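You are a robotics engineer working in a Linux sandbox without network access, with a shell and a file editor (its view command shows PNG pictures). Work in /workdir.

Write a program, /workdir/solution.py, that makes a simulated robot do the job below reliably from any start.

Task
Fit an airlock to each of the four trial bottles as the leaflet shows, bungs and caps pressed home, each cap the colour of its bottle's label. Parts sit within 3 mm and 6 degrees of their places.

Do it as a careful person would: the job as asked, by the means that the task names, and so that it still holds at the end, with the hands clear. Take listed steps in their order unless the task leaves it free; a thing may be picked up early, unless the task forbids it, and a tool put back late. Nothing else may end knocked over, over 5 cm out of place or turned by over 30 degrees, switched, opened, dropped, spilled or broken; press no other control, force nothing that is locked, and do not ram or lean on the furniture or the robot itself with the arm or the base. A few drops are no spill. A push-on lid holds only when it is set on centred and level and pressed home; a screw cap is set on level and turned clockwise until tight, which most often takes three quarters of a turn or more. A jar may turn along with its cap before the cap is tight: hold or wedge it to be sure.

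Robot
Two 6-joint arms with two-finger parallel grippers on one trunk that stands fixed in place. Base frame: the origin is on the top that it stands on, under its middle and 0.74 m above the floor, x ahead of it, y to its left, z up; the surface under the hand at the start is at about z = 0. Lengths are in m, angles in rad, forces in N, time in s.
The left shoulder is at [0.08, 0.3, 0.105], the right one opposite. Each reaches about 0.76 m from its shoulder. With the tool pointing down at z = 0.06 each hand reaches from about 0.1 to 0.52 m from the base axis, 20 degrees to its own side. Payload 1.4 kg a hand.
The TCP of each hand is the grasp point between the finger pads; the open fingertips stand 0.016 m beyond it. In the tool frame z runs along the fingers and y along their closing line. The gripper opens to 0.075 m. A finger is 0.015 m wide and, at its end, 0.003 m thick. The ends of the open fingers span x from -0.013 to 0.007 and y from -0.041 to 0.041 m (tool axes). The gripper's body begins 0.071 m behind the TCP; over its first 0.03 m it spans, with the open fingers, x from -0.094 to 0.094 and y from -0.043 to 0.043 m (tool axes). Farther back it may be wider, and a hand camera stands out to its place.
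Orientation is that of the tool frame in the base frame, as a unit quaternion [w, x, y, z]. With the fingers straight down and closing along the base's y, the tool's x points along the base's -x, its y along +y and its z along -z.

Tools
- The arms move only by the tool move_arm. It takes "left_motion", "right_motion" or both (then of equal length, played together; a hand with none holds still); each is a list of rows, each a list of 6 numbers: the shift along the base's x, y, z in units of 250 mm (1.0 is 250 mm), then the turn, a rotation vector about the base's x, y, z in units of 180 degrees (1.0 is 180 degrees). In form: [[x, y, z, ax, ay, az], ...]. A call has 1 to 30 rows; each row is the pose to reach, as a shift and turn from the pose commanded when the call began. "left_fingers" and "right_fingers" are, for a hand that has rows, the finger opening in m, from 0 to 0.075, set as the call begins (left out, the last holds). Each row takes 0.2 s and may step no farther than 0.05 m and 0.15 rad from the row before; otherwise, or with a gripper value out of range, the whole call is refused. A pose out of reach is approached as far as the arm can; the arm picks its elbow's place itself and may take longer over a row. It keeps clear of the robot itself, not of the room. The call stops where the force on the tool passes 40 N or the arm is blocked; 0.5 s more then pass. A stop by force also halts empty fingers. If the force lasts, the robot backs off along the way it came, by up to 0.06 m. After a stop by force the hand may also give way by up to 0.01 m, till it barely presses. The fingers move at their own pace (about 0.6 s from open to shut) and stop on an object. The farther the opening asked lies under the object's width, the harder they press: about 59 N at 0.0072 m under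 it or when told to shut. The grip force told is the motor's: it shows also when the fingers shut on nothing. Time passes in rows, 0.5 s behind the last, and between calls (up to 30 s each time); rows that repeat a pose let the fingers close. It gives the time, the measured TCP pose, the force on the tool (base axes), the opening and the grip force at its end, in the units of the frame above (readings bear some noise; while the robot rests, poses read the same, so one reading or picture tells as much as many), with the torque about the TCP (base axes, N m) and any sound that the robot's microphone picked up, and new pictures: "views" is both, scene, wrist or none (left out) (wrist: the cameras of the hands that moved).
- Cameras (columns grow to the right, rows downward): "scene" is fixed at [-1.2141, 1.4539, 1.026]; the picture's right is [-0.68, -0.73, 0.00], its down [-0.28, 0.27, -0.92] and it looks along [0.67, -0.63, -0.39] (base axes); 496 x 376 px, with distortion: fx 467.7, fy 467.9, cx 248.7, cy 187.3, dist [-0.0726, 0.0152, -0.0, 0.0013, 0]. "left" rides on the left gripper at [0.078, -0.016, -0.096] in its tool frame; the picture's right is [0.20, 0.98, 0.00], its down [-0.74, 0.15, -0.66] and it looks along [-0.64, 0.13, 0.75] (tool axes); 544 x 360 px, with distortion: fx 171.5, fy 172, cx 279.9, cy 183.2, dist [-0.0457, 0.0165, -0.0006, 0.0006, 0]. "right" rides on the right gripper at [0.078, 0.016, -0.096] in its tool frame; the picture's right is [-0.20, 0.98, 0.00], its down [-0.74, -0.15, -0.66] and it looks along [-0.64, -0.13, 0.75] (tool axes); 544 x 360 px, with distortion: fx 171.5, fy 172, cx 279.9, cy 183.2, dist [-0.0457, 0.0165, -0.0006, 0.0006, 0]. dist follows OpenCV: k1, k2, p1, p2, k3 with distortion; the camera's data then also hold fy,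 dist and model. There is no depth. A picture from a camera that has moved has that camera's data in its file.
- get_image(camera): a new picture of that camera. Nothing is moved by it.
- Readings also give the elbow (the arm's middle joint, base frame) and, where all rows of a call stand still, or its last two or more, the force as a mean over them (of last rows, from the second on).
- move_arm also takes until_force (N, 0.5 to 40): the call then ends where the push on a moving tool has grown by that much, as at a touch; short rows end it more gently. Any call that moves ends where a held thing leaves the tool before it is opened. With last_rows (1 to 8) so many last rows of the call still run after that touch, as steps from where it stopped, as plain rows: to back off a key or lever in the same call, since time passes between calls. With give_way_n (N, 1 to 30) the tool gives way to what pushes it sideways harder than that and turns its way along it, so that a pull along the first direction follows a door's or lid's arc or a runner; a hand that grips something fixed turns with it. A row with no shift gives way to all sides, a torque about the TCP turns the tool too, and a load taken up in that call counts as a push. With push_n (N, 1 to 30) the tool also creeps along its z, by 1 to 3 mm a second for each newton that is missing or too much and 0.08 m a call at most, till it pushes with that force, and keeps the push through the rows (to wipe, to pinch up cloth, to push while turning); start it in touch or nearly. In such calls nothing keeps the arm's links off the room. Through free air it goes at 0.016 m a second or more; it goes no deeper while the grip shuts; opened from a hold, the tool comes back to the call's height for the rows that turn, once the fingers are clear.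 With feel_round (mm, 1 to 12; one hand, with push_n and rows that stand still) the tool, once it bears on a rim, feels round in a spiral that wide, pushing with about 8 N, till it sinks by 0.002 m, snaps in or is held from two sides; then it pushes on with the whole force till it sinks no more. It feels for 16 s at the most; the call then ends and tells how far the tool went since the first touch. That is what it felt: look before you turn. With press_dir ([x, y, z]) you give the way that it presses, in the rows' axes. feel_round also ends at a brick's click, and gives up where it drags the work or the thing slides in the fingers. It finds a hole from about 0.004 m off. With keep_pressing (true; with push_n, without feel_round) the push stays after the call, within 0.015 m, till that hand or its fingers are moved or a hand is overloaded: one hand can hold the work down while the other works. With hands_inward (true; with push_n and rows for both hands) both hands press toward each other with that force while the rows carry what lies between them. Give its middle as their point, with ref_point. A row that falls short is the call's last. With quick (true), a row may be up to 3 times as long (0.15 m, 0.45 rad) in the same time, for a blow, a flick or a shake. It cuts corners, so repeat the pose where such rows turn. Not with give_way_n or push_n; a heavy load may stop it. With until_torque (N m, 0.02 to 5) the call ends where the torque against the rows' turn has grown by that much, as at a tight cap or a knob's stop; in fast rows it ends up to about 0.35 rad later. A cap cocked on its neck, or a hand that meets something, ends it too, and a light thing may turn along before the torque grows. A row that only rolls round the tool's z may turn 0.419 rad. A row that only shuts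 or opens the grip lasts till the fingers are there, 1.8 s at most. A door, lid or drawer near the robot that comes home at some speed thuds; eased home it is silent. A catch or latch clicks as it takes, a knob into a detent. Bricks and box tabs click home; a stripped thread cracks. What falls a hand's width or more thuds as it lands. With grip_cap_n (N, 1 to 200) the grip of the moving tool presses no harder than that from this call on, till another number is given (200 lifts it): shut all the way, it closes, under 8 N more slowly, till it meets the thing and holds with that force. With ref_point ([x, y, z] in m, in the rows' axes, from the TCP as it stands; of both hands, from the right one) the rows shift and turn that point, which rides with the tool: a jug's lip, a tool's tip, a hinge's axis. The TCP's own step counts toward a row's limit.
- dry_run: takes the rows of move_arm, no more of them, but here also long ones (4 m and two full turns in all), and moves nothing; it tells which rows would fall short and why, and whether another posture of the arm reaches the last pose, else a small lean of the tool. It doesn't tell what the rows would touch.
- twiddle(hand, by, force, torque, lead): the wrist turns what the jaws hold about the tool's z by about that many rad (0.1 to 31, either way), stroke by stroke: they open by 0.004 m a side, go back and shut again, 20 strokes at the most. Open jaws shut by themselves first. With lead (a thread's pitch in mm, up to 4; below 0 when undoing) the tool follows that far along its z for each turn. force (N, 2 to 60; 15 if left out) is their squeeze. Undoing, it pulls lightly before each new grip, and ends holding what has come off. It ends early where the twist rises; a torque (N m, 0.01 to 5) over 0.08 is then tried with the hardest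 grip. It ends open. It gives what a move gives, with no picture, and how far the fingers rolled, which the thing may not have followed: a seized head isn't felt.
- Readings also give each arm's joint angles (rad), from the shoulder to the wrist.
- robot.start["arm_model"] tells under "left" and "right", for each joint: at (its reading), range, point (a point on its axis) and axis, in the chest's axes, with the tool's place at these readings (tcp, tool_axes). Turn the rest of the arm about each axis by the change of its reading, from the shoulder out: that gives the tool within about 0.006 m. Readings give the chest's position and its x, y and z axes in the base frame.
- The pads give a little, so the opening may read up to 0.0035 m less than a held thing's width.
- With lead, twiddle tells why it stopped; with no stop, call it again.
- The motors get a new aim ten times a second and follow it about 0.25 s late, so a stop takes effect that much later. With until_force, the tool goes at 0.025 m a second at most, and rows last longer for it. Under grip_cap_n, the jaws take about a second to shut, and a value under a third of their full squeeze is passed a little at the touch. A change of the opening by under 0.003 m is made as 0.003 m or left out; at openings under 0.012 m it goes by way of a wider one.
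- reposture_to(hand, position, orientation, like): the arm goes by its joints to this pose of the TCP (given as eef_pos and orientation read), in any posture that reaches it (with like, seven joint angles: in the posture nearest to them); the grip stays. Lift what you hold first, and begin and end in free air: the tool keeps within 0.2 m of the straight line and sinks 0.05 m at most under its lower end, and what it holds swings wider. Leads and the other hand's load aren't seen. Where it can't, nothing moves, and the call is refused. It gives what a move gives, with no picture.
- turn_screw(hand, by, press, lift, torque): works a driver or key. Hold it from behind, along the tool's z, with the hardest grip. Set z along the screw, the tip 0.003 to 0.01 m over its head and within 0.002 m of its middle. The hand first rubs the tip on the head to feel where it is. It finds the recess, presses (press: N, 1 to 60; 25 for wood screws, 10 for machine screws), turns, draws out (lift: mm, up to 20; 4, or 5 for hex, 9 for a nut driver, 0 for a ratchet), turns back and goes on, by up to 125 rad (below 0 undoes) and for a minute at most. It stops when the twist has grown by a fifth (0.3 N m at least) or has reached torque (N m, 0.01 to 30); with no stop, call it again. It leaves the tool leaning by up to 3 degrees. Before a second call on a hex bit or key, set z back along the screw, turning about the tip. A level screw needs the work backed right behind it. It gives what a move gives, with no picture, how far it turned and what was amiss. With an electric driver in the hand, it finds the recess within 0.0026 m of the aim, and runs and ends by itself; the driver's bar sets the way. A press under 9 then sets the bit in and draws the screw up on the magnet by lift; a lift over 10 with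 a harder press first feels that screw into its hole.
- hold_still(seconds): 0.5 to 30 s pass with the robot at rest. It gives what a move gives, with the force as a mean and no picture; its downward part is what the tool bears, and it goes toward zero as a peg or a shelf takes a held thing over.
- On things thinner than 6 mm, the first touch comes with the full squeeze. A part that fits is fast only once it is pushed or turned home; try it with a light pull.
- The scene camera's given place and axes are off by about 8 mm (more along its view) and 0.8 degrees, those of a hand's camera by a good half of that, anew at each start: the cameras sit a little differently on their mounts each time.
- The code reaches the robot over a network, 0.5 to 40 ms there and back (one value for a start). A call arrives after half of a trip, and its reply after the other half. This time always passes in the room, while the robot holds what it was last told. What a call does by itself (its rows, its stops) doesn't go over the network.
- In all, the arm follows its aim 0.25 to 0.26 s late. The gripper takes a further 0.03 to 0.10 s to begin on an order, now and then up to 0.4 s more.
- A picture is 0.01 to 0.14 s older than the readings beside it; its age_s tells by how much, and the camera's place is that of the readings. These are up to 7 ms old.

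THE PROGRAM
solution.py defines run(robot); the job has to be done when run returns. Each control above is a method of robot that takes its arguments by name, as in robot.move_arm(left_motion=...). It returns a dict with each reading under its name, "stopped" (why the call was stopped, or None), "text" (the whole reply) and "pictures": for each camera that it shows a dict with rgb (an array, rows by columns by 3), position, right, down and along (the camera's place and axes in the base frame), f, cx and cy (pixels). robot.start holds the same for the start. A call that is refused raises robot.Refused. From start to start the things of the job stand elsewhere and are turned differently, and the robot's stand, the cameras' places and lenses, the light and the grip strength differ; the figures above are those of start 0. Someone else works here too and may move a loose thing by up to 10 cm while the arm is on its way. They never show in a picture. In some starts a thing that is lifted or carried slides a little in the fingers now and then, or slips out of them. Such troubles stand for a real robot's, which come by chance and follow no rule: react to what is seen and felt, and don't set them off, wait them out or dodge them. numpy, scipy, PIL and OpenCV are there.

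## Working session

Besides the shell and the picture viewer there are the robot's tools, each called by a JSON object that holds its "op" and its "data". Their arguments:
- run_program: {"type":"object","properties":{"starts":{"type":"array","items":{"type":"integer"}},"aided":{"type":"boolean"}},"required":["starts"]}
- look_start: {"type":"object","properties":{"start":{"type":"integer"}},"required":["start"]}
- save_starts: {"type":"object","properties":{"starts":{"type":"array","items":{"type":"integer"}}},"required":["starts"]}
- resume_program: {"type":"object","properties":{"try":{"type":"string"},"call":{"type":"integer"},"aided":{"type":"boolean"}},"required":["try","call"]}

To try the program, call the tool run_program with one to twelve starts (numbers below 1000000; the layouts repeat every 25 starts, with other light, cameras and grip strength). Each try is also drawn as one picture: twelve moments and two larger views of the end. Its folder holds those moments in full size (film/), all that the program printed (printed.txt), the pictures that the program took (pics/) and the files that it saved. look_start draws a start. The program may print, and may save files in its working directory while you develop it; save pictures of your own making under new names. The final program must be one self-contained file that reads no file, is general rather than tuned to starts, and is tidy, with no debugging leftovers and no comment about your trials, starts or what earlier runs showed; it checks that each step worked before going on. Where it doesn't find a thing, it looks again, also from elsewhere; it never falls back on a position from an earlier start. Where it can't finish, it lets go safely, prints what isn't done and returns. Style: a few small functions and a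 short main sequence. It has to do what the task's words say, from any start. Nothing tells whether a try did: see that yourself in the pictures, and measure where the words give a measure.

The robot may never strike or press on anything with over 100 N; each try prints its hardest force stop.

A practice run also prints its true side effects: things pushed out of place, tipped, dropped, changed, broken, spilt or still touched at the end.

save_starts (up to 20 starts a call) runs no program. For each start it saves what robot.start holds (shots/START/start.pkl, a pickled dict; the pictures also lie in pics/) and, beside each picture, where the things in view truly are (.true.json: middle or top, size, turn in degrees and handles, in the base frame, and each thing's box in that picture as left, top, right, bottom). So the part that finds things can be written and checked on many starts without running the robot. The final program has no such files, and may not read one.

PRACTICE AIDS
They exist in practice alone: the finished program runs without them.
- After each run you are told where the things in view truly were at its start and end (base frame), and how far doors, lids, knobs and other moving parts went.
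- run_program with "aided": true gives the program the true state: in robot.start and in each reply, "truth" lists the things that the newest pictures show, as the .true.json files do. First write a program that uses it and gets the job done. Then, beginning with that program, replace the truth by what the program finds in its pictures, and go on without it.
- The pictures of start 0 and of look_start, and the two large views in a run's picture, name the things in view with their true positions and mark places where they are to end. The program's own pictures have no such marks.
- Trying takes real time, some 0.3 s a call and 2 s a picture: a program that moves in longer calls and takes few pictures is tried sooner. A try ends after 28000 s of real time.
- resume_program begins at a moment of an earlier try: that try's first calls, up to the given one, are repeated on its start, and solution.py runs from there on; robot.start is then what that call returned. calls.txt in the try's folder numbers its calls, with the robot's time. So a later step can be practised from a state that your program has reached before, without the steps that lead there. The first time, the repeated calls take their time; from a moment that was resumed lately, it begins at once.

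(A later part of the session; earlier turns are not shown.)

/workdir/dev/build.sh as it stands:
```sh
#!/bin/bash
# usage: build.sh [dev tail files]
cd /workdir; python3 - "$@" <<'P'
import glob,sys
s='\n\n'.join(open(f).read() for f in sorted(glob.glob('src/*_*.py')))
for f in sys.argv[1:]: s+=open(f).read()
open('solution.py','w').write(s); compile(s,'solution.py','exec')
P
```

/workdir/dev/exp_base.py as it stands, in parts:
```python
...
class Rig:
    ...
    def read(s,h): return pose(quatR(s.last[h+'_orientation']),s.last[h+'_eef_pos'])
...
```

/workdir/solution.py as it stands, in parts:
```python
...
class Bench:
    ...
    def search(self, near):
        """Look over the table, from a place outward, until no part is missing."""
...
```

```bash
cd /workdir && python3 - <<'E'
import glob,re
n=0
for f in sorted(glob.glob('runs/*/trace.txt')):
    T=open(f).read().splitlines(); n+=len(T)>100
    for i,l in enumerate(T):
        if 'TROUBLE' in l and ('left the tool' in l or 'slipped' in l):
            g=[x for x in T[:i] if ' grab ' in x][-1:]; p=[x for x in T[:i] if ' plan ' in x][-1:]
            if not g: continue
            nfit=sum('FIT' in x for x in T[:i]); after=next((x for x in T[i+1:] if ' plan ' in x),'')
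            print(f[5:-10],'nfit',nfit,p[0].split()[4],'detour' if 'DETOUR' in p[0] else 'goal','grab',*g[0].split()[:2],'slip',*l.split()[:2],'| prev',T[i-1].split()[2],'| next',' '.join(after.split()[:1]),re.findall(r'\[.*?\]',after)[:1],'total',sum('FIT' in x and 'True' in x for x in T))
print(n)
E
grep -l "left the tool\|slipped" runs/*/printed.txt
```

```text
020_start116 nfit 14 red detour grab c1646 t2631 slip c1791 t2837 | prev plan | next c1809 ['[ 122.5 -261.6   16.5]'] total 11
022_start114 nfit 3 bung goal grab c180 t315 slip c187 t329 | prev press | next c196 ['[-112.8  313.1   25.3]'] total 16
022_start118 nfit 7 body detour grab c358 t702 slip c359 t704 | prev grab | next c364 ['[178.3 228.3  17. ]'] total 10
028_start118 nfit 13 green goal grab c436 t863 slip c439 t875 | prev grab | next c444 ['[ 161.  -160.1   15.7]'] total 16
032_start109 nfit 3 bung goal grab c193 t352 slip c196 t359 | prev press | next c377 ['[-120.5 -132.1   25.3]'] total 10
032_start109 nfit 11 green goal grab c856 t1560 slip c859 t1568 | prev press | next c867 ['[-133.1  -76.5   16.5]'] total 10
032_start112 nfit 3 bung goal grab c318 t558 slip c330 t587 | prev hand | next c337 ['[-199.6   81.3   15.3]'] total 13
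037_start320 nfit 4 body goal grab c202 t373 slip c205 t383 | prev grab | next c210 ['[161.7 350.1  26. ]'] total 5
037_start320 nfit 6 body detour grab c678 t1314 slip c717 t1458 | prev plan | next c717 ['[-280.8 -106.7   17. ]'] total 5
037_start322 nfit 15 red goal grab c578 t1096 slip c580 t1101 | prev grab | next c584 ['[  94.1 -105.5   16.5]'] total 16
038_start316 nfit 14 yellow goal grab c615 t1182 slip c618 t1194 | prev grab | next c624 ['[117.4 -83.2  16.5]'] total 16
044_start403 nfit 13 green goal grab c591 t1163 slip c595 t1177 | prev grab | next c600 ['[ 105.1 -129.2   16.5]'] total 16
054_start519 nfit 6 body goal grab c293 t582 slip c295 t590 | prev grab | next c300 ['[ 64.7 425.5  16.8]'] total 8
054_start519 nfit 6 body goal grab c306 t609 slip c307 t612 | prev grab | next c312 ['[ 62.8 443.4  16.8]'] total 8
073_start807 nfit 5 body goal grab c196 t378 slip c205 t437 | prev plan | next c236 ['[-149.9  365.    26. ]'] total 13
073_start817 nfit 3 bung goal grab c212 t455 slip c224 t483 | prev hand | next c231 ['[ 22.5 113.5  24.5]'] total 16
073_start817 nfit 10 cup goal grab c496 t1023 slip c499 t1032 | prev grab | next c504 ['[  93.6 -393.6   19. ]'] total 16
075_start818 nfit 5 body goal grab c219 t443 slip c221 t447 | prev grab | next c226 ['[-105.6  269.4   26. ]'] total 16
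135
runs/017_start100/printed.txt
runs/020_start116/printed.txt
runs/039_start402/printed.txt
runs/055_start617/printed.txt
```

```bash
cd /workdir && rm -rf src_v13 && cp -r src src_v13 && dev/build.sh && cp solution.py final_v13.py && md5sum solution.py && python3 - <<'E'
import ast,re
s=open('solution.py').read(); t=ast.parse(s)
names=[n.name for n in ast.walk(t) if isinstance(n,(ast.FunctionDef,ast.ClassDef))]+[x.id for n in t.body if isinstance(n,ast.Assign) for x in ast.walk(n) if isinstance(x,ast.Name) and isinstance(x.ctx,ast.Store)]
print('unused',[n for n in set(names) if len(re.findall(r'\b'+n+r'\b',s))<2]); print(len(s.splitlines()),max(map(len,s.splitlines())))
print([l for l in s.splitlines() if re.search(r'truth|open\(|pickle|trial |start \d|debug|TODO',l)])
E
head -32 solution.py
```

```text
9e1f4e4dee1260c35857d80613056fa5  solution.py
unused ['__add__']
1848 120
['"""Fits an airlock to each of the four trial bottles: first the bungs, then the bodies, the cups and the caps.']
"""Fits an airlock to each of the four trial bottles: first the bungs, then the bodies, the cups and the caps.

Both hands look round, which calibrates the arms against the work board and finds the parts and the labels.
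Each part is measured again before it is taken, lined up over its bottle in the view of both hands, brought home
and checked. After any trouble the hands are emptied, the parts are looked for anew and the step is tried again.
"""
import itertools
import re
from contextlib import suppress
from copy import copy

import cv2
import numpy as np
from scipy.linalg import block_diag
from scipy.spatial.transform import Rotation

# ---------------------------------------------------------------------------- geometry

UP = np.array([0.0, 0.0, 1.0])
RANDOM = np.random.default_rng(0)


def length(v):
    return np.linalg.norm(v, axis=-1)


def unit(v):
    return v / (length(v)[..., None] + 1e-12)


def dot(a, b):
    return np.sum(a * b, axis=-1)
```

{"op": "run_program", "data": {"starts": [900,901,902,903,904,905,906,907,908,909,910,911]}}

```text
start 900: the program ran to its end; ended at 1493 s after 777 calls; force stops 0; side effects: none; picture: runs/076_start900/film.png
truly, at the start (base frame, m): airlock body middle [0.222, 0.349, 0.026], turned 114.0 degrees; inner cup middle [0.2, -0.14, 0.028], turned -4.0 degrees; airlock body middle [0.388, 0.338, 0.026], turned 116.0 degrees; inner cup middle [0.216, -0.195, 0.028], turned 38.0 degrees; airlock body middle [0.491, 0.381, 0.026], turned -9.0 degrees; inner cup middle [0.372, -0.251, 0.028], turned -95.0 degrees; airlock body middle [0.525, 0.288, 0.046], turned -82.0 degrees; inner cup middle [0.273, -0.201, 0.028], turned 163.0 degrees; bored bung middle [0.17, 0.3, 0.016], turned -94.0 degrees; red airlock cap middle [0.484, -0.393, 0.013], turned -30.0 degrees; bored bung middle [0.261, 0.232, 0.025], turned 80.0 degrees; yellow airlock cap middle [0.277, -0.386, 0.015], turned 110.0 degrees;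 bored bung middle [0.325, 0.375, 0.025], turned 72.0 degrees; green airlock cap middle [0.278, -0.292, 0.017], turned -125.0 degrees; bored bung middle [0.349, 0.279, 0.025], turned 17.0 degrees; blue airlock cap middle [0.369, -0.335, 0.017], turned -32.0 degrees
truly, at the end (base frame, m): airlock body middle [0.295, -0.04, 0.181], turned 54.0 degrees; inner cup middle [0.295, -0.04, 0.197], turned 30.0 degrees; airlock body middle [0.295, 0.12, 0.181], turned 59.0 degrees; inner cup middle [0.294, 0.04, 0.197], turned 89.0 degrees; airlock body middle [0.295, 0.04, 0.181], turned 86.0 degrees; inner cup middle [0.297, -0.12, 0.197], turned -34.0 degrees; airlock body middle [0.295, -0.12, 0.181], turned -95.0 degrees; inner cup middle [0.294, 0.12, 0.197], turned 145.0 degrees; bored bung middle [0.295, 0.12, 0.146], turned -1.0 degrees; red airlock cap middle [0.295, 0.12, 0.224], turned 132.0 degrees; bored bung middle [0.295, -0.04, 0.146], turned 68.0 degrees; yellow airlock cap middle [0.295, 0.04, 0.224], turned -89.0 degrees; bored bung middle [0.295, -0.12, 0.146], turned 9.0 degrees; green airlock cap middle [0.295, -0.04, 0.224], turned -43.0 degrees; bored bung middle [0.295, 0.04, 0.146], turned 33.0 degrees; blue airlock cap middle [0.295, -0.12, 0.224], turned -11.0 degrees

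start 901: the program ran to its end; ended at 2202 s after 1080 calls; force stops 0; side effects: none; picture: runs/076_start901/film.png
truly, at the start (base frame, m): airlock body middle [0.395, 0.275, 0.056], turned -90.0 degrees; inner cup middle [0.306, -0.349, 0.01], turned -177.0 degrees; airlock body middle [0.328, 0.407, 0.026], turned 2.0 degrees; inner cup middle [0.514, -0.315, 0.028], turned 51.0 degrees; airlock body middle [0.498, 0.44, 0.046], turned -153.0 degrees; inner cup middle [0.541, -0.235, 0.01], turned -93.0 degrees; airlock body middle [0.348, 0.328, 0.026], turned -6.0 degrees; inner cup middle [0.466, -0.301, 0.028], turned 178.0 degrees; bored bung middle [0.494, 0.38, 0.025], turned 150.0 degrees; red airlock cap middle [0.316, -0.231, 0.017], turned -146.0 degrees; bored bung middle [0.298, 0.356, 0.025], turned 89.0 degrees; yellow airlock cap middle [0.197, -0.086, 0.017], turned -115.0 degrees; green airlock cap middle [0.247, -0.242, 0.017], turned -116.0 degrees; bored bung middle [0.421, 0.409, 0.025], turned 25.0 degrees; blue airlock cap middle [0.391, -0.188, 0.017], turned -166.0 degrees; black work board middle [0.355, 0.05, 0.018], turned -90.0 degrees
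truly, at the end (base frame, m): airlock body middle [0.295, 0.01, 0.181], turned -99.0 degrees; inner cup middle [0.295, 0.01, 0.197], turned 12.0 degrees; airlock body middle [0.295, 0.09, 0.181], turned 142.0 degrees; inner cup middle [0.294, 0.169, 0.197], turned -138.0 degrees; airlock body middle [0.295, -0.07, 0.181], turned -180.0 degrees; inner cup middle [0.296, 0.09, 0.197], turned -49.0 degrees; airlock body middle [0.295, 0.169, 0.181], turned 19.0 degrees; inner cup middle [0.296, -0.071, 0.197], turned -93.0 degrees; bored bung middle [0.295, 0.09, 0.146], turned -19.0 degrees; red airlock cap middle [0.295, 0.169, 0.224], turned -160.0 degrees; bored bung middle [0.295, 0.169, 0.146], turned -9.0 degrees; yellow airlock cap middle [0.295, 0.09, 0.224], turned 176.0 degrees; bored bung middle [0.295, -0.07, 0.146], turned -43.0 degrees; green airlock cap middle [0.295, 0.01, 0.224], turned -124.0 degrees; bored bung middle [0.295, 0.01, 0.146], turned -20.0 degrees; blue airlock cap middle [0.295, -0.07, 0.224], turned -95.0 degrees
the cup lies badly in the fingers
the cup is not where it was seen
the cup is not where it was seen
the next part is nowhere in sight
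the cap is not where it was seen

start 902: the program ran to its end; ended at 1396 s after 701 calls; force stops 0; side effects: none; picture: runs/076_start902/film.png
truly, at the start (base frame, m): airlock body middle [0.395, 0.225, 0.056], turned -90.0 degrees; inner cup middle [0.357, -0.373, 0.028], turned 55.0 degrees; airlock body middle [0.362, 0.352, 0.026], turned 14.0 degrees; inner cup middle [0.506, -0.399, 0.01], turned 179.0 degrees; airlock body middle [0.32, 0.272, 0.026], turned 77.0 degrees; inner cup middle [0.228, -0.354, 0.028], turned -77.0 degrees; airlock body middle [0.529, 0.258, 0.017], turned -78.0 degrees; inner cup middle [0.433, -0.359, 0.028], turned 91.0 degrees; bored bung middle [0.213, 0.205, 0.025], turned 45.0 degrees; red airlock cap middle [0.409, -0.299, 0.017], turned 176.0 degrees; bored bung middle [0.458, 0.354, 0.025], turned -39.0 degrees; yellow airlock cap middle [0.523, -0.329, 0.014], turned 87.0 degrees; bored bung middle [0.219, 0.127, 0.025], turned 179.0 degrees; green airlock cap middle [0.206, -0.127, 0.017], turned 124.0 degrees; bored bung middle [0.222, 0.348, 0.025], turned 47.0 degrees; blue airlock cap middle [0.303, -0.3, 0.017], turned 17.0 degrees
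truly, at the end (base frame, m): airlock body middle [0.295, -0.12, 0.181], turned -69.0 degrees; inner cup middle [0.295, -0.04, 0.197], turned 154.0 degrees; airlock body middle [0.295, -0.04, 0.181], turned 71.0 degrees; inner cup middle [0.296, 0.121, 0.197], turned -92.0 degrees; airlock body middle [0.295, 0.04, 0.181], turned -162.0 degrees; inner cup middle [0.295, 0.04, 0.197], turned 23.0 degrees; airlock body middle [0.295, 0.12, 0.181], turned 168.0 degrees; inner cup middle [0.296, -0.119, 0.197], turned -177.0 degrees; bored bung middle [0.295, -0.12, 0.146], turned -36.0 degrees; red airlock cap middle [0.295, 0.12, 0.224], turned -180.0 degrees; bored bung middle [0.295, 0.04, 0.146], turned 130.0 degrees; yellow airlock cap middle [0.295, 0.04, 0.224], turned 155.0 degrees; bored bung middle [0.295, 0.12, 0.146], turned 88.0 degrees; green airlock cap middle [0.295, -0.04, 0.224], turned -25.0 degrees; bored bung middle [0.295, -0.04, 0.146], turned -11.0 degrees; blue airlock cap middle [0.295, -0.12, 0.224], turned 34.0 degrees

start 903: the program ran to its end; ended at 1342 s after 667 calls; force stops 0; side effects: none; picture: runs/076_start903/film.png
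truly, at the start (base frame, m): airlock body middle [0.523, 0.321, 0.046], turned 179.0 degrees; inner cup middle [0.256, -0.265, 0.028], turned -17.0 degrees; airlock body middle [0.338, 0.347, 0.026], turned 140.0 degrees; inner cup middle [0.242, -0.358, 0.019], turned 143.0 degrees; airlock body middle [0.206, 0.267, 0.026], turned -40.0 degrees; inner cup middle [0.416, -0.353, 0.01], turned -6.0 degrees; airlock body middle [0.453, 0.383, 0.026], turned -99.0 degrees; inner cup middle [0.415, -0.218, 0.028], turned -52.0 degrees; bored bung middle [0.271, 0.452, 0.015], turned 172.0 degrees; red airlock cap middle [0.399, -0.278, 0.017], turned 115.0 degrees; bored bung middle [0.389, 0.457, 0.016], turned 128.0 degrees; yellow airlock cap middle [0.33, -0.315, 0.017], turned -84.0 degrees; bored bung middle [0.261, 0.27, 0.025], turned -5.0 degrees; bored bung middle [0.222, 0.427, 0.025], turned -94.0 degrees; blue airlock cap middle [0.314, -0.179, 0.017], turned 102.0 degrees; black work board middle [0.355, 0.05, 0.018], turned -90.0 degrees
truly, at the end (base frame, m): airlock body middle [0.295, -0.07, 0.181], turned 132.0 degrees; airlock body middle [0.295, 0.09, 0.181], turned 67.0 degrees; inner cup middle [0.295, 0.089, 0.197], turned -80.0 degrees; airlock body middle [0.295, 0.01, 0.181], turned 87.0 degrees; inner cup middle [0.296, 0.17, 0.197], turned 54.0 degrees; airlock body middle [0.295, 0.17, 0.181], turned 81.0 degrees; bored bung middle [0.295, 0.17, 0.146], turned -21.0 degrees; red airlock cap middle [0.295, 0.17, 0.224], turned 106.0 degrees; bored bung middle [0.295, 0.01, 0.146], turned -61.0 degrees; yellow airlock cap middle [0.295, 0.09, 0.224], turned -22.0 degrees; bored bung middle [0.295, 0.09, 0.146], turned -17.0 degrees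; bored bung middle [0.295, -0.07, 0.146], turned -122.0 degrees; blue airlock cap middle [0.295, -0.07, 0.224], turned 23.0 degrees; yeast trial stand middle [0.295, 0.05, 0.078], turned -90.0 degrees
the cup is not where it was seen

start 904: the program ran to its end; ended at 1310 s after 650 calls; force stops 0; side effects: none; picture: runs/076_start904/film.png
truly, at the start (base frame, m): airlock body middle [0.254, 0.222, 0.026], turned -47.0 degrees; inner cup middle [0.393, -0.339, 0.028], turned -88.0 degrees; airlock body middle [0.48, 0.294, 0.026], turned 65.0 degrees; inner cup middle [0.535, -0.311, 0.01], turned 83.0 degrees; airlock body middle [0.336, 0.184, 0.026], turned 2.0 degrees; inner cup middle [0.317, -0.326, 0.028], turned -143.0 degrees; airlock body middle [0.418, 0.334, 0.025], turned -14.0 degrees; inner cup middle [0.462, -0.375, 0.028], turned -46.0 degrees; bored bung middle [0.325, 0.352, 0.015], turned -12.0 degrees; red airlock cap middle [0.339, -0.41, 0.017], turned -113.0 degrees; bored bung middle [0.333, 0.264, 0.025], turned -124.0 degrees; yellow airlock cap middle [0.201, -0.216, 0.017], turned 92.0 degrees; bored bung middle [0.177, 0.196, 0.015], turned 90.0 degrees; green airlock cap middle [0.418, -0.437, 0.014], turned -18.0 degrees; bored bung middle [0.236, 0.325, 0.025], turned -55.0 degrees; blue airlock cap middle [0.235, -0.336, 0.017], turned 36.0 degrees
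truly, at the end (base frame, m): airlock body middle [0.295, -0.17, 0.181], turned 86.0 degrees; inner cup middle [0.295, -0.17, 0.197], turned 51.0 degrees; airlock body middle [0.295, -0.01, 0.181], turned 74.0 degrees; inner cup middle [0.296, 0.07, 0.197], turned 41.0 degrees; airlock body middle [0.295, 0.07, 0.181], turned -19.0 degrees; inner cup middle [0.295, -0.009, 0.197], turned -110.0 degrees; airlock body middle [0.295, -0.09, 0.181], turned -71.0 degrees; inner cup middle [0.295, -0.09, 0.197], turned 115.0 degrees; bored bung middle [0.295, -0.01, 0.146], turned 122.0 degrees; red airlock cap middle [0.295, 0.07, 0.224], turned -57.0 degrees; bored bung middle [0.295, -0.09, 0.146], turned -131.0 degrees; yellow airlock cap middle [0.295, -0.01, 0.224], turned 178.0 degrees; bored bung middle [0.295, 0.07, 0.146], turned -143.0 degrees; green airlock cap middle [0.295, -0.09, 0.224], turned 134.0 degrees; bored bung middle [0.295, -0.17, 0.146], turned -49.0 degrees; blue airlock cap middle [0.295, -0.17, 0.224], turned 25.0 degrees

start 905: the program ran to its end; ended at 1323 s after 684 calls; force stops 0; side effects: none; picture: runs/076_start905/film.png
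truly, at the start (base frame, m): airlock body middle [0.242, 0.317, 0.026], turned -70.0 degrees; inner cup middle [0.218, -0.206, 0.028], turned 117.0 degrees; airlock body middle [0.335, 0.317, 0.026], turned -100.0 degrees; inner cup middle [0.392, -0.414, 0.028], turned 98.0 degrees; airlock body middle [0.465, 0.175, 0.056], turned -90.0 degrees; inner cup middle [0.454, -0.317, 0.028], turned 108.0 degrees; airlock body middle [0.36, 0.207, 0.037], turned -25.0 degrees; inner cup middle [0.286, -0.35, 0.028], turned -15.0 degrees; bored bung middle [0.544, 0.324, 0.015], turned -84.0 degrees; red airlock cap middle [0.377, -0.281, 0.017], turned 135.0 degrees; bored bung middle [0.282, 0.213, 0.025], turned 2.0 degrees; yellow airlock cap middle [0.452, -0.441, 0.013], turned -34.0 degrees; bored bung middle [0.46, 0.323, 0.025], turned 108.0 degrees; green airlock cap middle [0.247, -0.41, 0.017], turned -168.0 degrees; bored bung middle [0.341, 0.236, 0.025], turned 147.0 degrees; blue airlock cap middle [0.464, -0.375, 0.017], turned 13.0 degrees
truly, at the end (base frame, m): airlock body middle [0.295, 0.07, 0.181], turned 134.0 degrees; inner cup middle [0.294, 0.07, 0.197], turned 177.0 degrees; airlock body middle [0.295, -0.09, 0.181], turned 78.0 degrees; inner cup middle [0.295, -0.01, 0.197], turned -154.0 degrees; airlock body middle [0.295, -0.17, 0.181], turned -53.0 degrees; inner cup middle [0.295, -0.17, 0.197], turned -111.0 degrees; airlock body middle [0.295, -0.01, 0.181], turned -179.0 degrees; inner cup middle [0.294, -0.09, 0.197], turned 95.0 degrees; bored bung middle [0.295, 0.07, 0.146], turned -75.0 degrees; red airlock cap middle [0.295, 0.07, 0.224], turned 104.0 degrees; bored bung middle [0.295, -0.17, 0.146], turned -69.0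 degrees; yellow airlock cap middle [0.295, -0.01, 0.224], turned 125.0 degrees; bored bung middle [0.295, -0.09, 0.146], turned 31.0 degrees; green airlock cap middle [0.295, -0.09, 0.224], turned -129.0 degrees; bored bung middle [0.295, -0.01, 0.146], turned 159.0 degrees; blue airlock cap middle [0.295, -0.17, 0.224], turned 91.0 degrees
the body is not where it was seen

start 906: the program ran to its end; ended at 1086 s after 531 calls; force stops 0; side effects: none; picture: runs/076_start906/film.png
truly, at the start (base frame, m): airlock body middle [0.215, 0.416, 0.026], turned 65.0 degrees; inner cup middle [0.387, -0.19, 0.028], turned 146.0 degrees; airlock body middle [0.306, 0.408, 0.026], turned 3.0 degrees; inner cup middle [0.309, -0.18, 0.028], turned -85.0 degrees; airlock body middle [0.177, 0.279, 0.017], turned -101.0 degrees; inner cup middle [0.286, -0.224, 0.028], turned 163.0 degrees; airlock body middle [0.497, 0.368, 0.026], turned -120.0 degrees; inner cup middle [0.218, -0.064, 0.028], turned 59.0 degrees; bored bung middle [0.364, 0.448, 0.015], turned -148.0 degrees; red airlock cap middle [0.465, -0.175, 0.017], turned -90.0 degrees; bored bung middle [0.329, 0.291, 0.025], turned -101.0 degrees; yellow airlock cap middle [0.243, -0.32, 0.017], turned 39.0 degrees; bored bung middle [0.417, 0.459, 0.016], turned -180.0 degrees; green airlock cap middle [0.483, -0.296, 0.017], turned -144.0 degrees; bored bung middle [0.201, 0.161, 0.025], turned -71.0 degrees; blue airlock cap middle [0.404, -0.253, 0.017], turned -128.0 degrees
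truly, at the end (base frame, m): airlock body middle [0.295, 0.01, 0.181], turned 71.0 degrees; inner cup middle [0.294, 0.01, 0.197], turned 134.0 degrees; airlock body middle [0.295, -0.07, 0.181], turned 92.0 degrees; inner cup middle [0.295, 0.089, 0.197], turned -127.0 degrees; airlock body middle [0.177, 0.279, 0.017], turned -101.0 degrees; airlock body middle [0.295, 0.09, 0.181], turned 14.0 degrees; inner cup middle [0.218, -0.064, 0.028], turned 59.0 degrees; bored bung middle [0.295, 0.09, 0.146], turned 178.0 degrees; red airlock cap middle [0.465, -0.175, 0.017], turned -90.0 degrees; bored bung middle [0.295, 0.01, 0.146], turned -21.0 degrees; yellow airlock cap middle [0.295, 0.09, 0.224], turned 160.0 degrees; bored bung middle [0.295, 0.17, 0.146], turned -172.0 degrees; green airlock cap middle [0.295, 0.01, 0.224], turned -94.0 degrees; bored bung middle [0.295, -0.07, 0.146], turned -152.0 degrees; blue airlock cap middle [0.295, -0.07, 0.224], turned -73.0 degrees; yeast trial stand middle [0.295, 0.05, 0.078], turned -90.0 degrees
neither hand can get at the part
neither hand can get at the part
neither hand can get at the part
neither hand can get at the part
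neither hand can get at the part
neither hand can get at the part
neither hand can get at the part
neither hand can get at the part
neither hand can get at the part
neither hand can get at the part
neither hand can get at the part
neither hand can get at the part
neither hand can get at the part
neither hand can get at the part
neither hand can get at the part
neither hand can get at the part
neither hand can get at the part
neither hand can get at the part
neither hand can get at the part
neither hand can get at the part
neither hand can get at the part
neither hand can get at the part
neither hand can get at the part
neither hand can get at the part
neither hand can get at the part
neither hand can get at the part
neither hand can get at the part
neither hand can get at the part
neither hand can get at the part
neither hand can get at the part
neither hand can get at the part
neither hand can get at the part
neither hand can get at the part
neither hand can get at the part
neither hand can get at the part
neither hand can get at the part
the cap is not where it was seen
Not done: the red bottle lacks its body, cup, cap.

start 907: the program ran to its end; ended at 1275 s after 639 calls; force stops 0; side effects: none; picture: runs/076_start907/film.png
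truly, at the start (base frame, m): airlock body middle [0.206, 0.414, 0.026], turned -1.0 degrees; inner cup middle [0.198, -0.063, 0.028], turned 65.0 degrees; airlock body middle [0.421, 0.402, 0.026], turned -47.0 degrees; inner cup middle [0.275, -0.302, 0.028], turned 121.0 degrees; airlock body middle [0.465, 0.275, 0.056], turned -90.0 degrees; inner cup middle [0.407, -0.189, 0.028], turned 139.0 degrees; airlock body middle [0.321, 0.285, 0.026], turned -10.0 degrees; inner cup middle [0.229, -0.185, 0.028], turned -166.0 degrees; bored bung middle [0.259, 0.294, 0.025], turned 163.0 degrees; red airlock cap middle [0.208, -0.127, 0.017], turned -43.0 degrees; bored bung middle [0.281, 0.375, 0.025], turned -109.0 degrees; yellow airlock cap middle [0.41, -0.308, 0.017], turned -179.0 degrees; bored bung middle [0.537, 0.304, 0.015], turned 91.0 degrees; green airlock cap middle [0.511, -0.235, 0.017], turned -25.0 degrees; bored bung middle [0.466, 0.399, 0.025], turned 147.0 degrees; blue airlock cap middle [0.225, -0.233, 0.017], turned -96.0 degrees
truly, at the end (base frame, m): airlock body middle [0.295, 0.01, 0.181], turned 115.0 degrees; inner cup middle [0.295, 0.169, 0.197], turned 57.0 degrees; airlock body middle [0.295, 0.09, 0.181], turned -122.0 degrees; inner cup middle [0.294, 0.009, 0.197], turned 171.0 degrees; airlock body middle [0.295, -0.07, 0.181], turned -99.0 degrees; inner cup middle [0.294, -0.07, 0.197], turned -170.0 degrees; airlock body middle [0.295, 0.17, 0.181], turned 52.0 degrees; inner cup middle [0.295, 0.09, 0.197], turned -118.0 degrees; bored bung middle [0.295, 0.01, 0.146], turned 112.0 degrees; red airlock cap middle [0.295, 0.17, 0.224], turned -95.0 degrees; bored bung middle [0.295, -0.07, 0.146], turned -125.0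 degrees; yellow airlock cap middle [0.295, 0.09, 0.224], turned -136.0 degrees; bored bung middle [0.295, 0.17, 0.146], turned 10.0 degrees; green airlock cap middle [0.295, 0.01, 0.224], turned -46.0 degrees; bored bung middle [0.295, 0.09, 0.146], turned 101.0 degrees; blue airlock cap middle [0.295, -0.07, 0.224], turned -136.0 degrees

start 908: the program ran to its end; ended at 1298 s after 650 calls; force stops 0; side effects: none; picture: runs/076_start908/film.png
truly, at the start (base frame, m): airlock body middle [0.396, 0.44, 0.046], turned -76.0 degrees; inner cup middle [0.2, -0.083, 0.028], turned 47.0 degrees; airlock body middle [0.176, 0.296, 0.017], turned 96.0 degrees; inner cup middle [0.327, -0.323, 0.028], turned -25.0 degrees; airlock body middle [0.471, 0.424, 0.026], turned -42.0 degrees; inner cup middle [0.244, -0.179, 0.028], turned -180.0 degrees; airlock body middle [0.564, 0.417, 0.017], turned 142.0 degrees; inner cup middle [0.322, -0.2, 0.028], turned 106.0 degrees; bored bung middle [0.235, 0.393, 0.025], turned -6.0 degrees; red airlock cap middle [0.395, -0.315, 0.017], turned 1.0 degrees; bored bung middle [0.323, 0.352, 0.025], turned -1.0 degrees; yellow airlock cap middle [0.238, -0.27, 0.017], turned 68.0 degrees; bored bung middle [0.22, 0.333, 0.025], turned -51.0 degrees; green airlock cap middle [0.487, -0.185, 0.017], turned -160.0 degrees; bored bung middle [0.305, 0.445, 0.016], turned -6.0 degrees; blue airlock cap middle [0.501, -0.288, 0.017], turned -20.0 degrees
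truly, at the end (base frame, m): airlock body middle [0.295, -0.07, 0.181], turned -101.0 degrees; inner cup middle [0.294, 0.09, 0.197], turned 26.0 degrees; airlock body middle [0.295, 0.17, 0.181], turned -171.0 degrees; inner cup middle [0.296, 0.17, 0.197], turned 15.0 degrees; airlock body middle [0.295, 0.01, 0.181], turned 113.0 degrees; inner cup middle [0.295, -0.07, 0.197], turned -170.0 degrees; airlock body middle [0.295, 0.09, 0.181], turned 152.0 degrees; inner cup middle [0.295, 0.009, 0.197], turned 164.0 degrees; bored bung middle [0.295, 0.09, 0.146], turned 4.0 degrees; red airlock cap middle [0.295, 0.17, 0.224], turned 32.0 degrees; bored bung middle [0.295, 0.01, 0.146], turned -103.0 degrees; yellow airlock cap middle [0.295, 0.09, 0.224], turned 177.0 degrees; bored bung middle [0.295, -0.07, 0.146], turned -150.0 degrees; green airlock cap middle [0.295, 0.01, 0.224], turned 173.0 degrees; bored bung middle [0.295, 0.17, 0.146], turned -158.0 degrees; blue airlock cap middle [0.295, -0.07, 0.224], turned -30.0 degrees

start 909: the program ran to its end; ended at 1427 s after 691 calls; force stops 0; side effects: none; picture: runs/076_start909/film.png
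truly, at the start (base frame, m): airlock body middle [0.474, 0.402, 0.026], turned -136.0 degrees; inner cup middle [0.206, 0.152, 0.028], turned -149.0 degrees; airlock body middle [0.328, 0.413, 0.026], turned -48.0 degrees; inner cup middle [0.319, -0.215, 0.028], turned 97.0 degrees; airlock body middle [0.256, 0.424, 0.026], turned -103.0 degrees; inner cup middle [0.166, -0.067, 0.01], turned 89.0 degrees; airlock body middle [0.566, 0.368, 0.017], turned -47.0 degrees; inner cup middle [0.447, -0.315, 0.028], turned 139.0 degrees; bored bung middle [0.226, 0.308, 0.025], turned -46.0 degrees; red airlock cap middle [0.371, -0.227, 0.017], turned 84.0 degrees; bored bung middle [0.373, 0.487, 0.016], turned -145.0 degrees; yellow airlock cap middle [0.348, -0.304, 0.017], turned -118.0 degrees; bored bung middle [0.284, 0.283, 0.025], turned 169.0 degrees; green airlock cap middle [0.248, -0.312, 0.017], turned 151.0 degrees; bored bung middle [0.294, 0.351, 0.025], turned 24.0 degrees; blue airlock cap middle [0.455, -0.237, 0.017], turned 135.0 degrees
truly, at the end (base frame, m): airlock body middle [0.295, -0.07, 0.181], turned 104.0 degrees; inner cup middle [0.295, -0.07, 0.197], turned 179.0 degrees; airlock body middle [0.295, 0.09, 0.181], turned -101.0 degrees; inner cup middle [0.295, 0.09, 0.197], turned 166.0 degrees; airlock body middle [0.295, 0.01, 0.181], turned -34.0 degrees; inner cup middle [0.295, 0.17, 0.197], turned -126.0 degrees; airlock body middle [0.295, 0.17, 0.181], turned 176.0 degrees; inner cup middle [0.294, 0.01, 0.197], turned -51.0 degrees; bored bung middle [0.295, 0.01, 0.146], turned -91.0 degrees; red airlock cap middle [0.295, 0.17, 0.224], turned 61.0 degrees; bored bung middle [0.295, 0.17, 0.146], turned 20.0 degrees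; yellow airlock cap middle [0.295, 0.09, 0.224], turned -74.0 degrees; bored bung middle [0.295, 0.09, 0.146], turned -89.0 degrees; green airlock cap middle [0.295, 0.01, 0.224], turned -124.0 degrees; bored bung middle [0.295, -0.07, 0.146], turned 14.0 degrees; blue airlock cap middle [0.295, -0.07, 0.224], turned -168.0 degrees

start 910: the program ran to its end; ended at 1278 s after 615 calls; force stops 0; side effects: none; picture: runs/076_start910/film.png
truly, at the start (base frame, m): airlock body middle [0.273, 0.188, 0.026], turned -3.0 degrees; inner cup middle [0.449, -0.421, 0.028], turned 4.0 degrees; airlock body middle [0.188, 0.2, 0.046], turned -27.0 degrees; airlock body middle [0.465, 0.175, 0.056], turned -90.0 degrees; inner cup middle [0.229, -0.396, 0.028], turned 78.0 degrees; airlock body middle [0.396, 0.293, 0.026], turned 115.0 degrees; inner cup middle [0.246, -0.455, 0.019], turned 146.0 degrees; bored bung middle [0.338, 0.319, 0.025], turned -166.0 degrees; red airlock cap middle [0.304, -0.38, 0.017], turned 158.0 degrees; bored bung middle [0.543, 0.263, 0.015], turned 99.0 degrees; yellow airlock cap middle [0.369, -0.444, 0.013], turned -19.0 degrees; bored bung middle [0.254, 0.319, 0.025], turned 66.0 degrees; green airlock cap middle [0.461, -0.295, 0.017], turned 109.0 degrees; bored bung middle [0.442, 0.362, 0.016], turned -170.0 degrees; blue airlock cap middle [0.393, -0.301, 0.017], turned 79.0 degrees; yeast trial stand middle [0.295, -0.05, 0.078], turned -90.0 degrees
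truly, at the end (base frame, m): airlock body middle [0.295, 0.07, 0.181], turned 45.0 degrees; airlock body middle [0.295, -0.17, 0.181], turned -41.0 degrees; inner cup middle [0.295, 0.069, 0.197], turned -59.0 degrees; airlock body middle [0.295, -0.09, 0.181], turned -84.0 degrees; inner cup middle [0.295, -0.17, 0.197], turned -153.0 degrees; airlock body middle [0.295, -0.01, 0.181], turned 9.0 degrees; inner cup middle [0.295, -0.011, 0.197], turned -93.0 degrees; bored bung middle [0.295, -0.17, 0.146], turned 179.0 degrees; red airlock cap middle [0.295, 0.07, 0.224], turned -144.0 degrees; bored bung middle [0.295, 0.07, 0.146], turned 116.0 degrees; yellow airlock cap middle [0.295, -0.01, 0.224], turned 130.0 degrees; bored bung middle [0.295, -0.09, 0.146], turned 10.0 degrees; green airlock cap middle [0.295, -0.09, 0.224], turned 172.0 degrees; bored bung middle [0.295, -0.01, 0.146], turned 79.0 degrees; blue airlock cap middle [0.295, -0.17, 0.224], turned 116.0 degrees; yeast trial stand middle [0.295, -0.05, 0.078], turned -90.0 degrees
the left arm was held up: stopped in row 6 (left hand): the held thing left the tool; the commanded pose is now the measured one

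start 911: the program ran to its end; ended at 1320 s after 657 calls; force stops 0; side effects: none; picture: runs/076_start911/film.png
truly, at the start (base frame, m): airlock body middle [0.21, 0.321, 0.026], turned 35.0 degrees; inner cup middle [0.173, -0.115, 0.028], turned 73.0 degrees; airlock body middle [0.272, 0.307, 0.026], turned 66.0 degrees; inner cup middle [0.235, -0.403, 0.01], turned 171.0 degrees; airlock body middle [0.46, 0.48, 0.017], turned 163.0 degrees; inner cup middle [0.177, -0.407, 0.01], turned 173.0 degrees; airlock body middle [0.49, 0.313, 0.017], turned 122.0 degrees; inner cup middle [0.243, -0.235, 0.028], turned -36.0 degrees; bored bung middle [0.483, 0.259, 0.015], turned -97.0 degrees; red airlock cap middle [0.475, -0.326, 0.014], turned 162.0 degrees; bored bung middle [0.117, 0.106, 0.016], turned -83.0 degrees; yellow airlock cap middle [0.402, -0.23, 0.017], turned -71.0 degrees; bored bung middle [0.291, 0.248, 0.025], turned 0.0 degrees; green airlock cap middle [0.403, -0.348, 0.017], turned 153.0 degrees; bored bung middle [0.237, 0.403, 0.015], turned 171.0 degrees; blue airlock cap middle [0.289, -0.319, 0.017], turned -13.0 degrees
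truly, at the end (base frame, m): airlock body middle [0.245, -0.04, 0.181], turned -176.0 degrees; inner cup middle [0.245, -0.04, 0.197], turned 153.0 degrees; airlock body middle [0.245, -0.12, 0.181], turned 55.0 degrees; inner cup middle [0.246, 0.04, 0.197], turned -132.0 degrees; airlock body middle [0.245, 0.04, 0.181], turned -11.0 degrees; inner cup middle [0.245, 0.12, 0.197], turned -26.0 degrees; airlock body middle [0.245, 0.12, 0.181], turned -30.0 degrees; inner cup middle [0.245, -0.12, 0.197], turned -22.0 degrees; bored bung middle [0.245, 0.12, 0.146], turned 169.0 degrees; red airlock cap middle [0.245, 0.12, 0.224], turned -126.0 degrees; bored bung middle [0.245, 0.04, 0.146], turned 116.0 degrees; yellow airlock cap middle [0.245, 0.04, 0.224], turned -26.0 degrees; bored bung middle [0.245, -0.12, 0.146], turned 4.0 degrees; green airlock cap middle [0.245, -0.04, 0.224], turned -150.0 degrees; bored bung middle [0.245, -0.04, 0.146], turned 50.0 degrees; blue airlock cap middle [0.245, -0.12, 0.224], turned 37.0 degrees
the cap is not where it was seen
```

```bash
cd /workdir && export PYTHONPATH=dev:$PYTHONPATH; cat dev/lib.py | head -40; sed -n 1,54p src/e_arms.py; sed -n 72,136p src/a_geometry.py
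```

```text
import sys,pickle,glob,time,os
sys.path.insert(0,'/workdir/dev')
from view import pics,montage
for _f in sorted(glob.glob('/workdir/src/[a-y]_*.py')): exec(compile(open(_f).read(),_f,'exec'))
np.set_printoptions(precision=2,suppress=True,linewidth=190)
SC=np.r_[[1000]*3,[57.3]*3]
def read_pose(r,h): return frame(np.array(r[h+'_eef_pos'])-[.06,.3 if h=='left' else -.3,0],Rotation.from_quat(np.roll(r[h+'_orientation'],-1)).as_matrix())
def cam_of(p,h): return frame(p['position']-[.06,.3 if h=='left' else -.3,0],Rotation.from_matrix(np.array([p['right'],p['down'],p['along']]).T).as_matrix())
def draw(view,things,scene,sc=2,col=(0,255,0)):
    im=cv2.resize(view.image.clip(0,255).astype(np.uint8),None,fx=sc,fy=sc,interpolation=cv2.INTER_CUBIC)
    for t in things:
        for u in outline(view,t,scene)[1]:
            x,y=((u+.5)*sc-.5).round().astype(int); im[y,x]=col
            im[y:y+1+(sc>2),x:x+2]=col
    return im
class Replay:
    "Arms and calibrated survey views from a logged run"
    def __init__(s,run,n=11):
        s.name=run; s.log=pickle.load(open(run+'/log.pkl','rb')); s.start=s.log[0][2]; s.Refused=KeyError
        s.arms={h:Arm(s,h) for h in('left','right')}; s.views={h:[] for h in s.arms}; s.truth={}
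        for i,(name,kw,r) in enumerate(s.log):
            if 'time' in r and 'left_eef_pos' in r:
                for a in s.arms.values(): a.take(r)
            if all(len(v)>=n for v in s.views.values()): break
            for t in r.get('truth',[]): s.truth[tuple(t['centre'])]=t
            if name=='get_image' and kw['camera']!='scene':
                s.r=r; s.views[kw['camera']].append(s.arms[kw['camera']].look())
        s.at=i
    def get_image(s,camera): return s.r
    def calibrate(s):
        for h,a in s.arms.items():
            a.model.find_board(s.views[h]); a.model.fit(s.views[h],LANDMARKS[:3],Scene(FURNITURE),[28,22,16,12],False); a.model.fit(s.views[h],LANDMARKS,Scene(FURNITURE),[9,6,4,3,2,2])
        return s
def true_parts(R):
    "truth in the board frame: kind, colour, centre, tilt, yaw"
    lay=int(R.name.split('start')[-1])%25; T=dict(R.truth)
    for f in glob.glob(f'/workdir/shots/{lay}/pics/*.true.json'):
        import json; j=json.load(open(f)); j=j if isinstance(j,list) else j.get('things',j)
        for t in j: T.setdefault(tuple(t['centre']),t)
    a=R.arms['left']; m=a.foot-a.model.foot[:3,3]; mat=np.array([min((.305,.355),key=lambda x:abs(x-m[0])),min((-.1,-.05,0,.05,.1),key=lambda y:abs(y-m[1])),0])
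# ---------------------------------------------------------------------------- the arms

WIDE_OPEN = 0.075
FINGER = np.array([[7, 0, 11], [-6, 0, 11], [7, 3, 11], [-6, 3, 11], [7, 0, -80], [7, 28, -62], [7, 28, -82],
                   [-58, 0, -40], [-90, 0, -60], [-90, 28, -80]]) / 1000
PALM = np.array([[x, y, z] for x in (-94, 7) for y in (-46, 46) for z in (-66, -140)]) / 1000

# Balls (x, y, z, radius) that cover a finger, the rest of the hand, and the upper arm, forearm and wrist.
FINGER_BALLS = np.array([[4, 1, 11, 3], [-4, 1, 11, 3], [2, 3, 2, 5], [-9, 3, 1, 5], [0, 6, -11, 7], [-17, 6, -12, 7],
                         [-3, 9, -26, 11], [-28, 8, -27, 11], [-8, 14, -48, 17], [-44, 14, -52, 18],
                         [-76, 14, -69, 20], [-8, 14, -72, 18]]) / 1000
HAND_BALLS = np.array([[-18, 24, -82, 27], [-18, -24, -82, 27], [-68, 24, -82, 29], [-68, -24, -82, 29],
                       [-44, 0, -120, 37], [-44, 0, -166, 38], [5, 0, -124, 11], [30, 0, -121, 12],
                       [55, 0, -118, 17]]) / 1000
LINK_BALLS = {1: np.array([[0, 0, 190, 45], [0, 0, 264, 58]]) / 1000,
              2: np.array([[-50, 0, 50, 50], [-60, 0, 100, 40], [-60, 0, 150, 40], [-60, 0, 200, 40]]) / 1000,
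              3: np.array([[0, 0, 0, 47], [-66, 0, 74, 44], [-40, 0, 30, 38]]) / 1000}
CAMERA_BALL = np.array([0, 0, -0.018, 0.021])
STIFFNESS = np.array([70, 70, 70, 9, 9, 9])     # of the joints, in N m per rad
BACKLASH = np.array([0.0017, 0, 0, 0, 0, 0])    # how far a joint that bears no weight trails its motor
FOOT = Scene([Thing(cone(0, 0.118, 0.056) + box(0.038, 0.101, 0, 0.06), np.eye(4))])
UPPER_ARM = Scene([Thing(cone(0, 0.264, 0.033), np.eye(4))])


class Trouble(Exception):
    """A step did not go as planned, near this place."""

    def __init__(self, what, place=BLOCK.place):
        super().__init__(what)
        self.place = place


def eased(count):
    share = np.arange(1, count + 1) / count
    return share * share * (3 - 2 * share)


def as_far_as(path, row, short):
    """The aim on a path of rows at which the robot stopped, given how far short of which row that was."""
    step = step_between(path[row - 1], path[row])
    return nudged(path[row - 1], step * ramp(short, length(step[:3]) + 1e-6, 0))


class Arm:
    """One arm: its readings, what it holds, and its moves, all in true poses in the board's frame."""

    def __init__(self, robot, side):
        self.robot, self.side, self.other, self.table_colour = robot, side, None, None
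        self.shunned = []       # joint angles that have lately not done for the arm
        self.knocks = 0         # how often it has run into something
        self.load, self.grip, self.radius, self.heard = None, None, 0, ""
        self.foot = np.array([*robot.start["arm_model"][side]["point"][0][:2], 0])
        self.joints = np.zeros(6)
        self.take(robot.start)


def shifted(pose, by):
    return frame(pose[..., :3, 3] + by, pose[..., :3, :3])


def step_between(a, b):
    """The step that nudges pose a to pose b."""
    rotation = b[..., :3, :3] @ a[..., :3, :3].swapaxes(-1, -2)
    return np.concatenate([b[..., :3, 3] - a[..., :3, 3], turn_vector(rotation)], -1)


def hand_rotation(yaw, pitch):
    """Fingers down, then leant forward by pitch, then swung about the vertical by yaw."""
    yaw, pitch = np.asarray(yaw, float)[..., None], np.asarray(pitch, float)[..., None]
    return turn(yaw * UP) @ turn((np.pi - pitch) * [0, 1, 0])


# ---------------------------------------------------------------------------- an arm's links

LINKS = np.array([[0, 0, 0], [0.02, 0, 0.105], [0, 0, 0.264], [-0.06, 0, 0.245], [0, 0, 0.074], [0, 0, 0]])
AXES = np.array([[0, 0, 1], [0, 1, 0], [0, 1, 0], [0, 1, 0], [1, 0, 0], [0, 0, 1]])
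TOOL = np.array([0.044, 0, 0.1663])
JOINT_LOW = np.array([-2.2, -1.535, 0.5, -1.535, -1.535, -2.059])
JOINT_HIGH = np.array([2.2, 2.059, 3.054, 1.535, 1.535, 2.059])


def link_frames(joints):
    """The frames of the six links and of the tool, seen from the arm's foot."""
    frames, pose = [], np.eye(4)
    for i in range(6):
        pose = pose @ frame(LINKS[i], turn(joints[..., i, None] * AXES[i]))
        frames.append(pose)
    return np.stack(frames + [pose @ frame(TOOL)], -3)


def tool_at(joints):
    return link_frames(joints)[..., 6, :, :]


def joints_for(tool):
    """The elbow-up joint angles for tool poses seen from the arm's foot; past a limit if out of reach."""
    rotation = tool[..., :3, :3]
    wrist = tool[..., :3, 3] - rotation @ TOOL
    heading = np.arctan2(wrist[..., 1], wrist[..., 0])
    local = turn(-heading[..., None] * UP) @ rotation
    pitch = np.arctan2(local[..., 0, 2], local[..., 2, 2]) % (2 * np.pi)
    side = -np.arcsin(np.clip(local[..., 1, 2], -1, 1))
    roll = np.arctan2(local[..., 1, 0], local[..., 1, 1])
    out = length(wrist[..., :2]) - LINKS[4, 2] * np.sin(pitch) - LINKS[1, 0]
    up = wrist[..., 2] - LINKS[4, 2] * np.cos(pitch) - LINKS[1, 2]
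    upper, fore = length(LINKS[2:4])
    cosine = (out ** 2 + up ** 2 - upper ** 2 - fore ** 2) / (2 * upper * fore)
    bend = np.arccos(np.clip(cosine, -1, 1))
    shoulder = np.arctan2(out, up) - np.arctan2(fore * np.sin(bend), upper + fore * np.cos(bend))
    elbow = bend - np.arctan2(LINKS[3, 0], LINKS[3, 2])
    return np.stack([heading, shoulder, elbow, pitch - shoulder - elbow, side, roll], -1)


def joint_slack(joints):
    """How far the joints are from a limit, or the wrist from passing over the foot; negative out of reach."""
    leans = np.cumsum(joints[..., 1:4], -1)
    outward = LINKS[1, 0] + np.sin(leans) @ LINKS[2:5, 2] + np.cos(leans) @ LINKS[2:5, 0]
    slack = np.minimum(joints - JOINT_LOW, JOINT_HIGH - joints).min(-1)
    return np.minimum(slack, 4 * (outward - 0.05))
```

```bash
cd /workdir && ls -d runs/*/cp5[0-9].pkl runs/*/cp6[0-9].pkl 2>/dev/null | cut -d/ -f2 | sort -u | wc -l; sed -n '/^class Scene/,/^# ---/p' src/b_shapes.py | head -75; sed -n '/^class Calibration/,/def fit/p' src/c_vision.py
```

```text
132
class Scene:
    """The solids of some things, for distances and lines of sight."""

    def __init__(self, things):
        self.inward = inverse(np.concatenate([t.pose @ frame(t.shape.solids[:, :3]) for t in things]))
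        solids = np.concatenate([t.shape.solids for t in things])
        self.half, self.round = solids[:, 3:6], solids[:, 6] > 0

    def gaps(self, centres, radii=0.0):
        """Each ball's distance from the nearest solid: negative for an overlap, 0.03 at the most."""
        flat, radii = centres.reshape(-1, 3), np.broadcast_to(radii, centres.shape[:-1]).ravel()
        nearest = radii + 0.03
        for inward, half, is_round in zip(self.inward, self.half, self.round):
            local = np.abs(inward[:3, :3] @ flat.T + inward[:3, 3:])
            near = np.nonzero((local - half[:, None]).max(0) < nearest)[0]
            beyond = local[:, near].T - half
            if is_round:
                beyond = np.c_[np.hypot(*local[:2, near]) - half[0], beyond[:, 2]]
            gap = length(np.maximum(beyond, 0)) + np.minimum(beyond.max(1), 0)
            nearest[near] = np.minimum(nearest[near], gap)
        return (nearest - radii).reshape(centres.shape[:-1])

    def hides(self, eye, points):
        """Which points lie behind a solid, seen from the eye."""
        start = carry(self.inward, eye[None])
        way, half = carry(self.inward, points) - start + 1e-9, self.half[:, None] - 0.0012
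        first, last = (-start - np.sign(way) * half) / way, (-start + np.sign(way) * half) / way
        square = dot(way[..., :2], way[..., :2])
        middle = -dot(start[..., :2], way[..., :2]) / square
        chord = middle ** 2 - (dot(start[..., :2], start[..., :2]) - half[..., 0] ** 2) / square
        chord = np.sign(chord) * np.sqrt(np.abs(chord))
        first[self.round, :, :2] = (middle - chord)[self.round, :, None]
        last[self.round, :, :2] = (middle + chord)[self.round, :, None]
        return (np.maximum(first.max(-1), 0) < np.minimum(last.min(-1), 1)).any(0)


# ---------------------------------------------------------------------------- the workplace
class Calibration:
    """An arm's true foot, joint zeros and camera mount, found from the board's edges in its pictures."""

    def __init__(self, foot, mount):
        self.rough_foot, self.rough_mount = foot, mount
        self.errors, self.records = np.zeros(18), []

    @property
    def foot(self):
        return nudged(self.rough_foot, self.errors[:6])

    @property
    def mount(self):
        return nudged(self.rough_mount, self.errors[12:])

    def links(self, joints):
        return self.foot @ link_frames(joints + self.errors[6:12])

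    def tool(self, joints):
        return self.links(joints)[..., 6, :, :]

    def joints(self, tool):
        return joints_for(inverse(self.foot) @ tool) - self.errors[6:12]

    def camera(self, joints):
        return self.tool(joints) @ self.mount

    def find_board(self, views):
        """Move the origin to where the pictures best show the dark mat on the wooden table."""
        share = np.linspace(-1, 1, 15)
        rim = np.array([[t, side] for t in share for side in (-1, 1)] + [[side, t] for t in share for side in (-1, 1)])
        band = np.pad(np.vstack([rim * (MAT_HALF + 0.025), rim * (MAT_HALF - 0.025)]), [(0, 0), (0, 1)])
        middles = np.mgrid[0.22:0.45:0.01, -0.16:0.165:0.01, 0:1].reshape(3, -1).T
        wood, seen = 0, 0
        for view in views:
            pixels = view.project(middles[:, None] + band)
            shown = view.shows(pixels)
            wood, seen = wood + shown * pick_pixels(view.likeness("wood"), pixels), seen + shown
        outside, inside = np.split((wood - seen * np.sum(wood) / np.sum(seen)) / (seen + 1), 2, axis=1)
        self.rough_foot = shifted(self.rough_foot, -middles[np.argmax((outside - inside).sum(1))])
        for view in views:
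            view.pose = self.camera(view.joints)

    def fit(self, views, marks, scene, reaches, keep=True):
```

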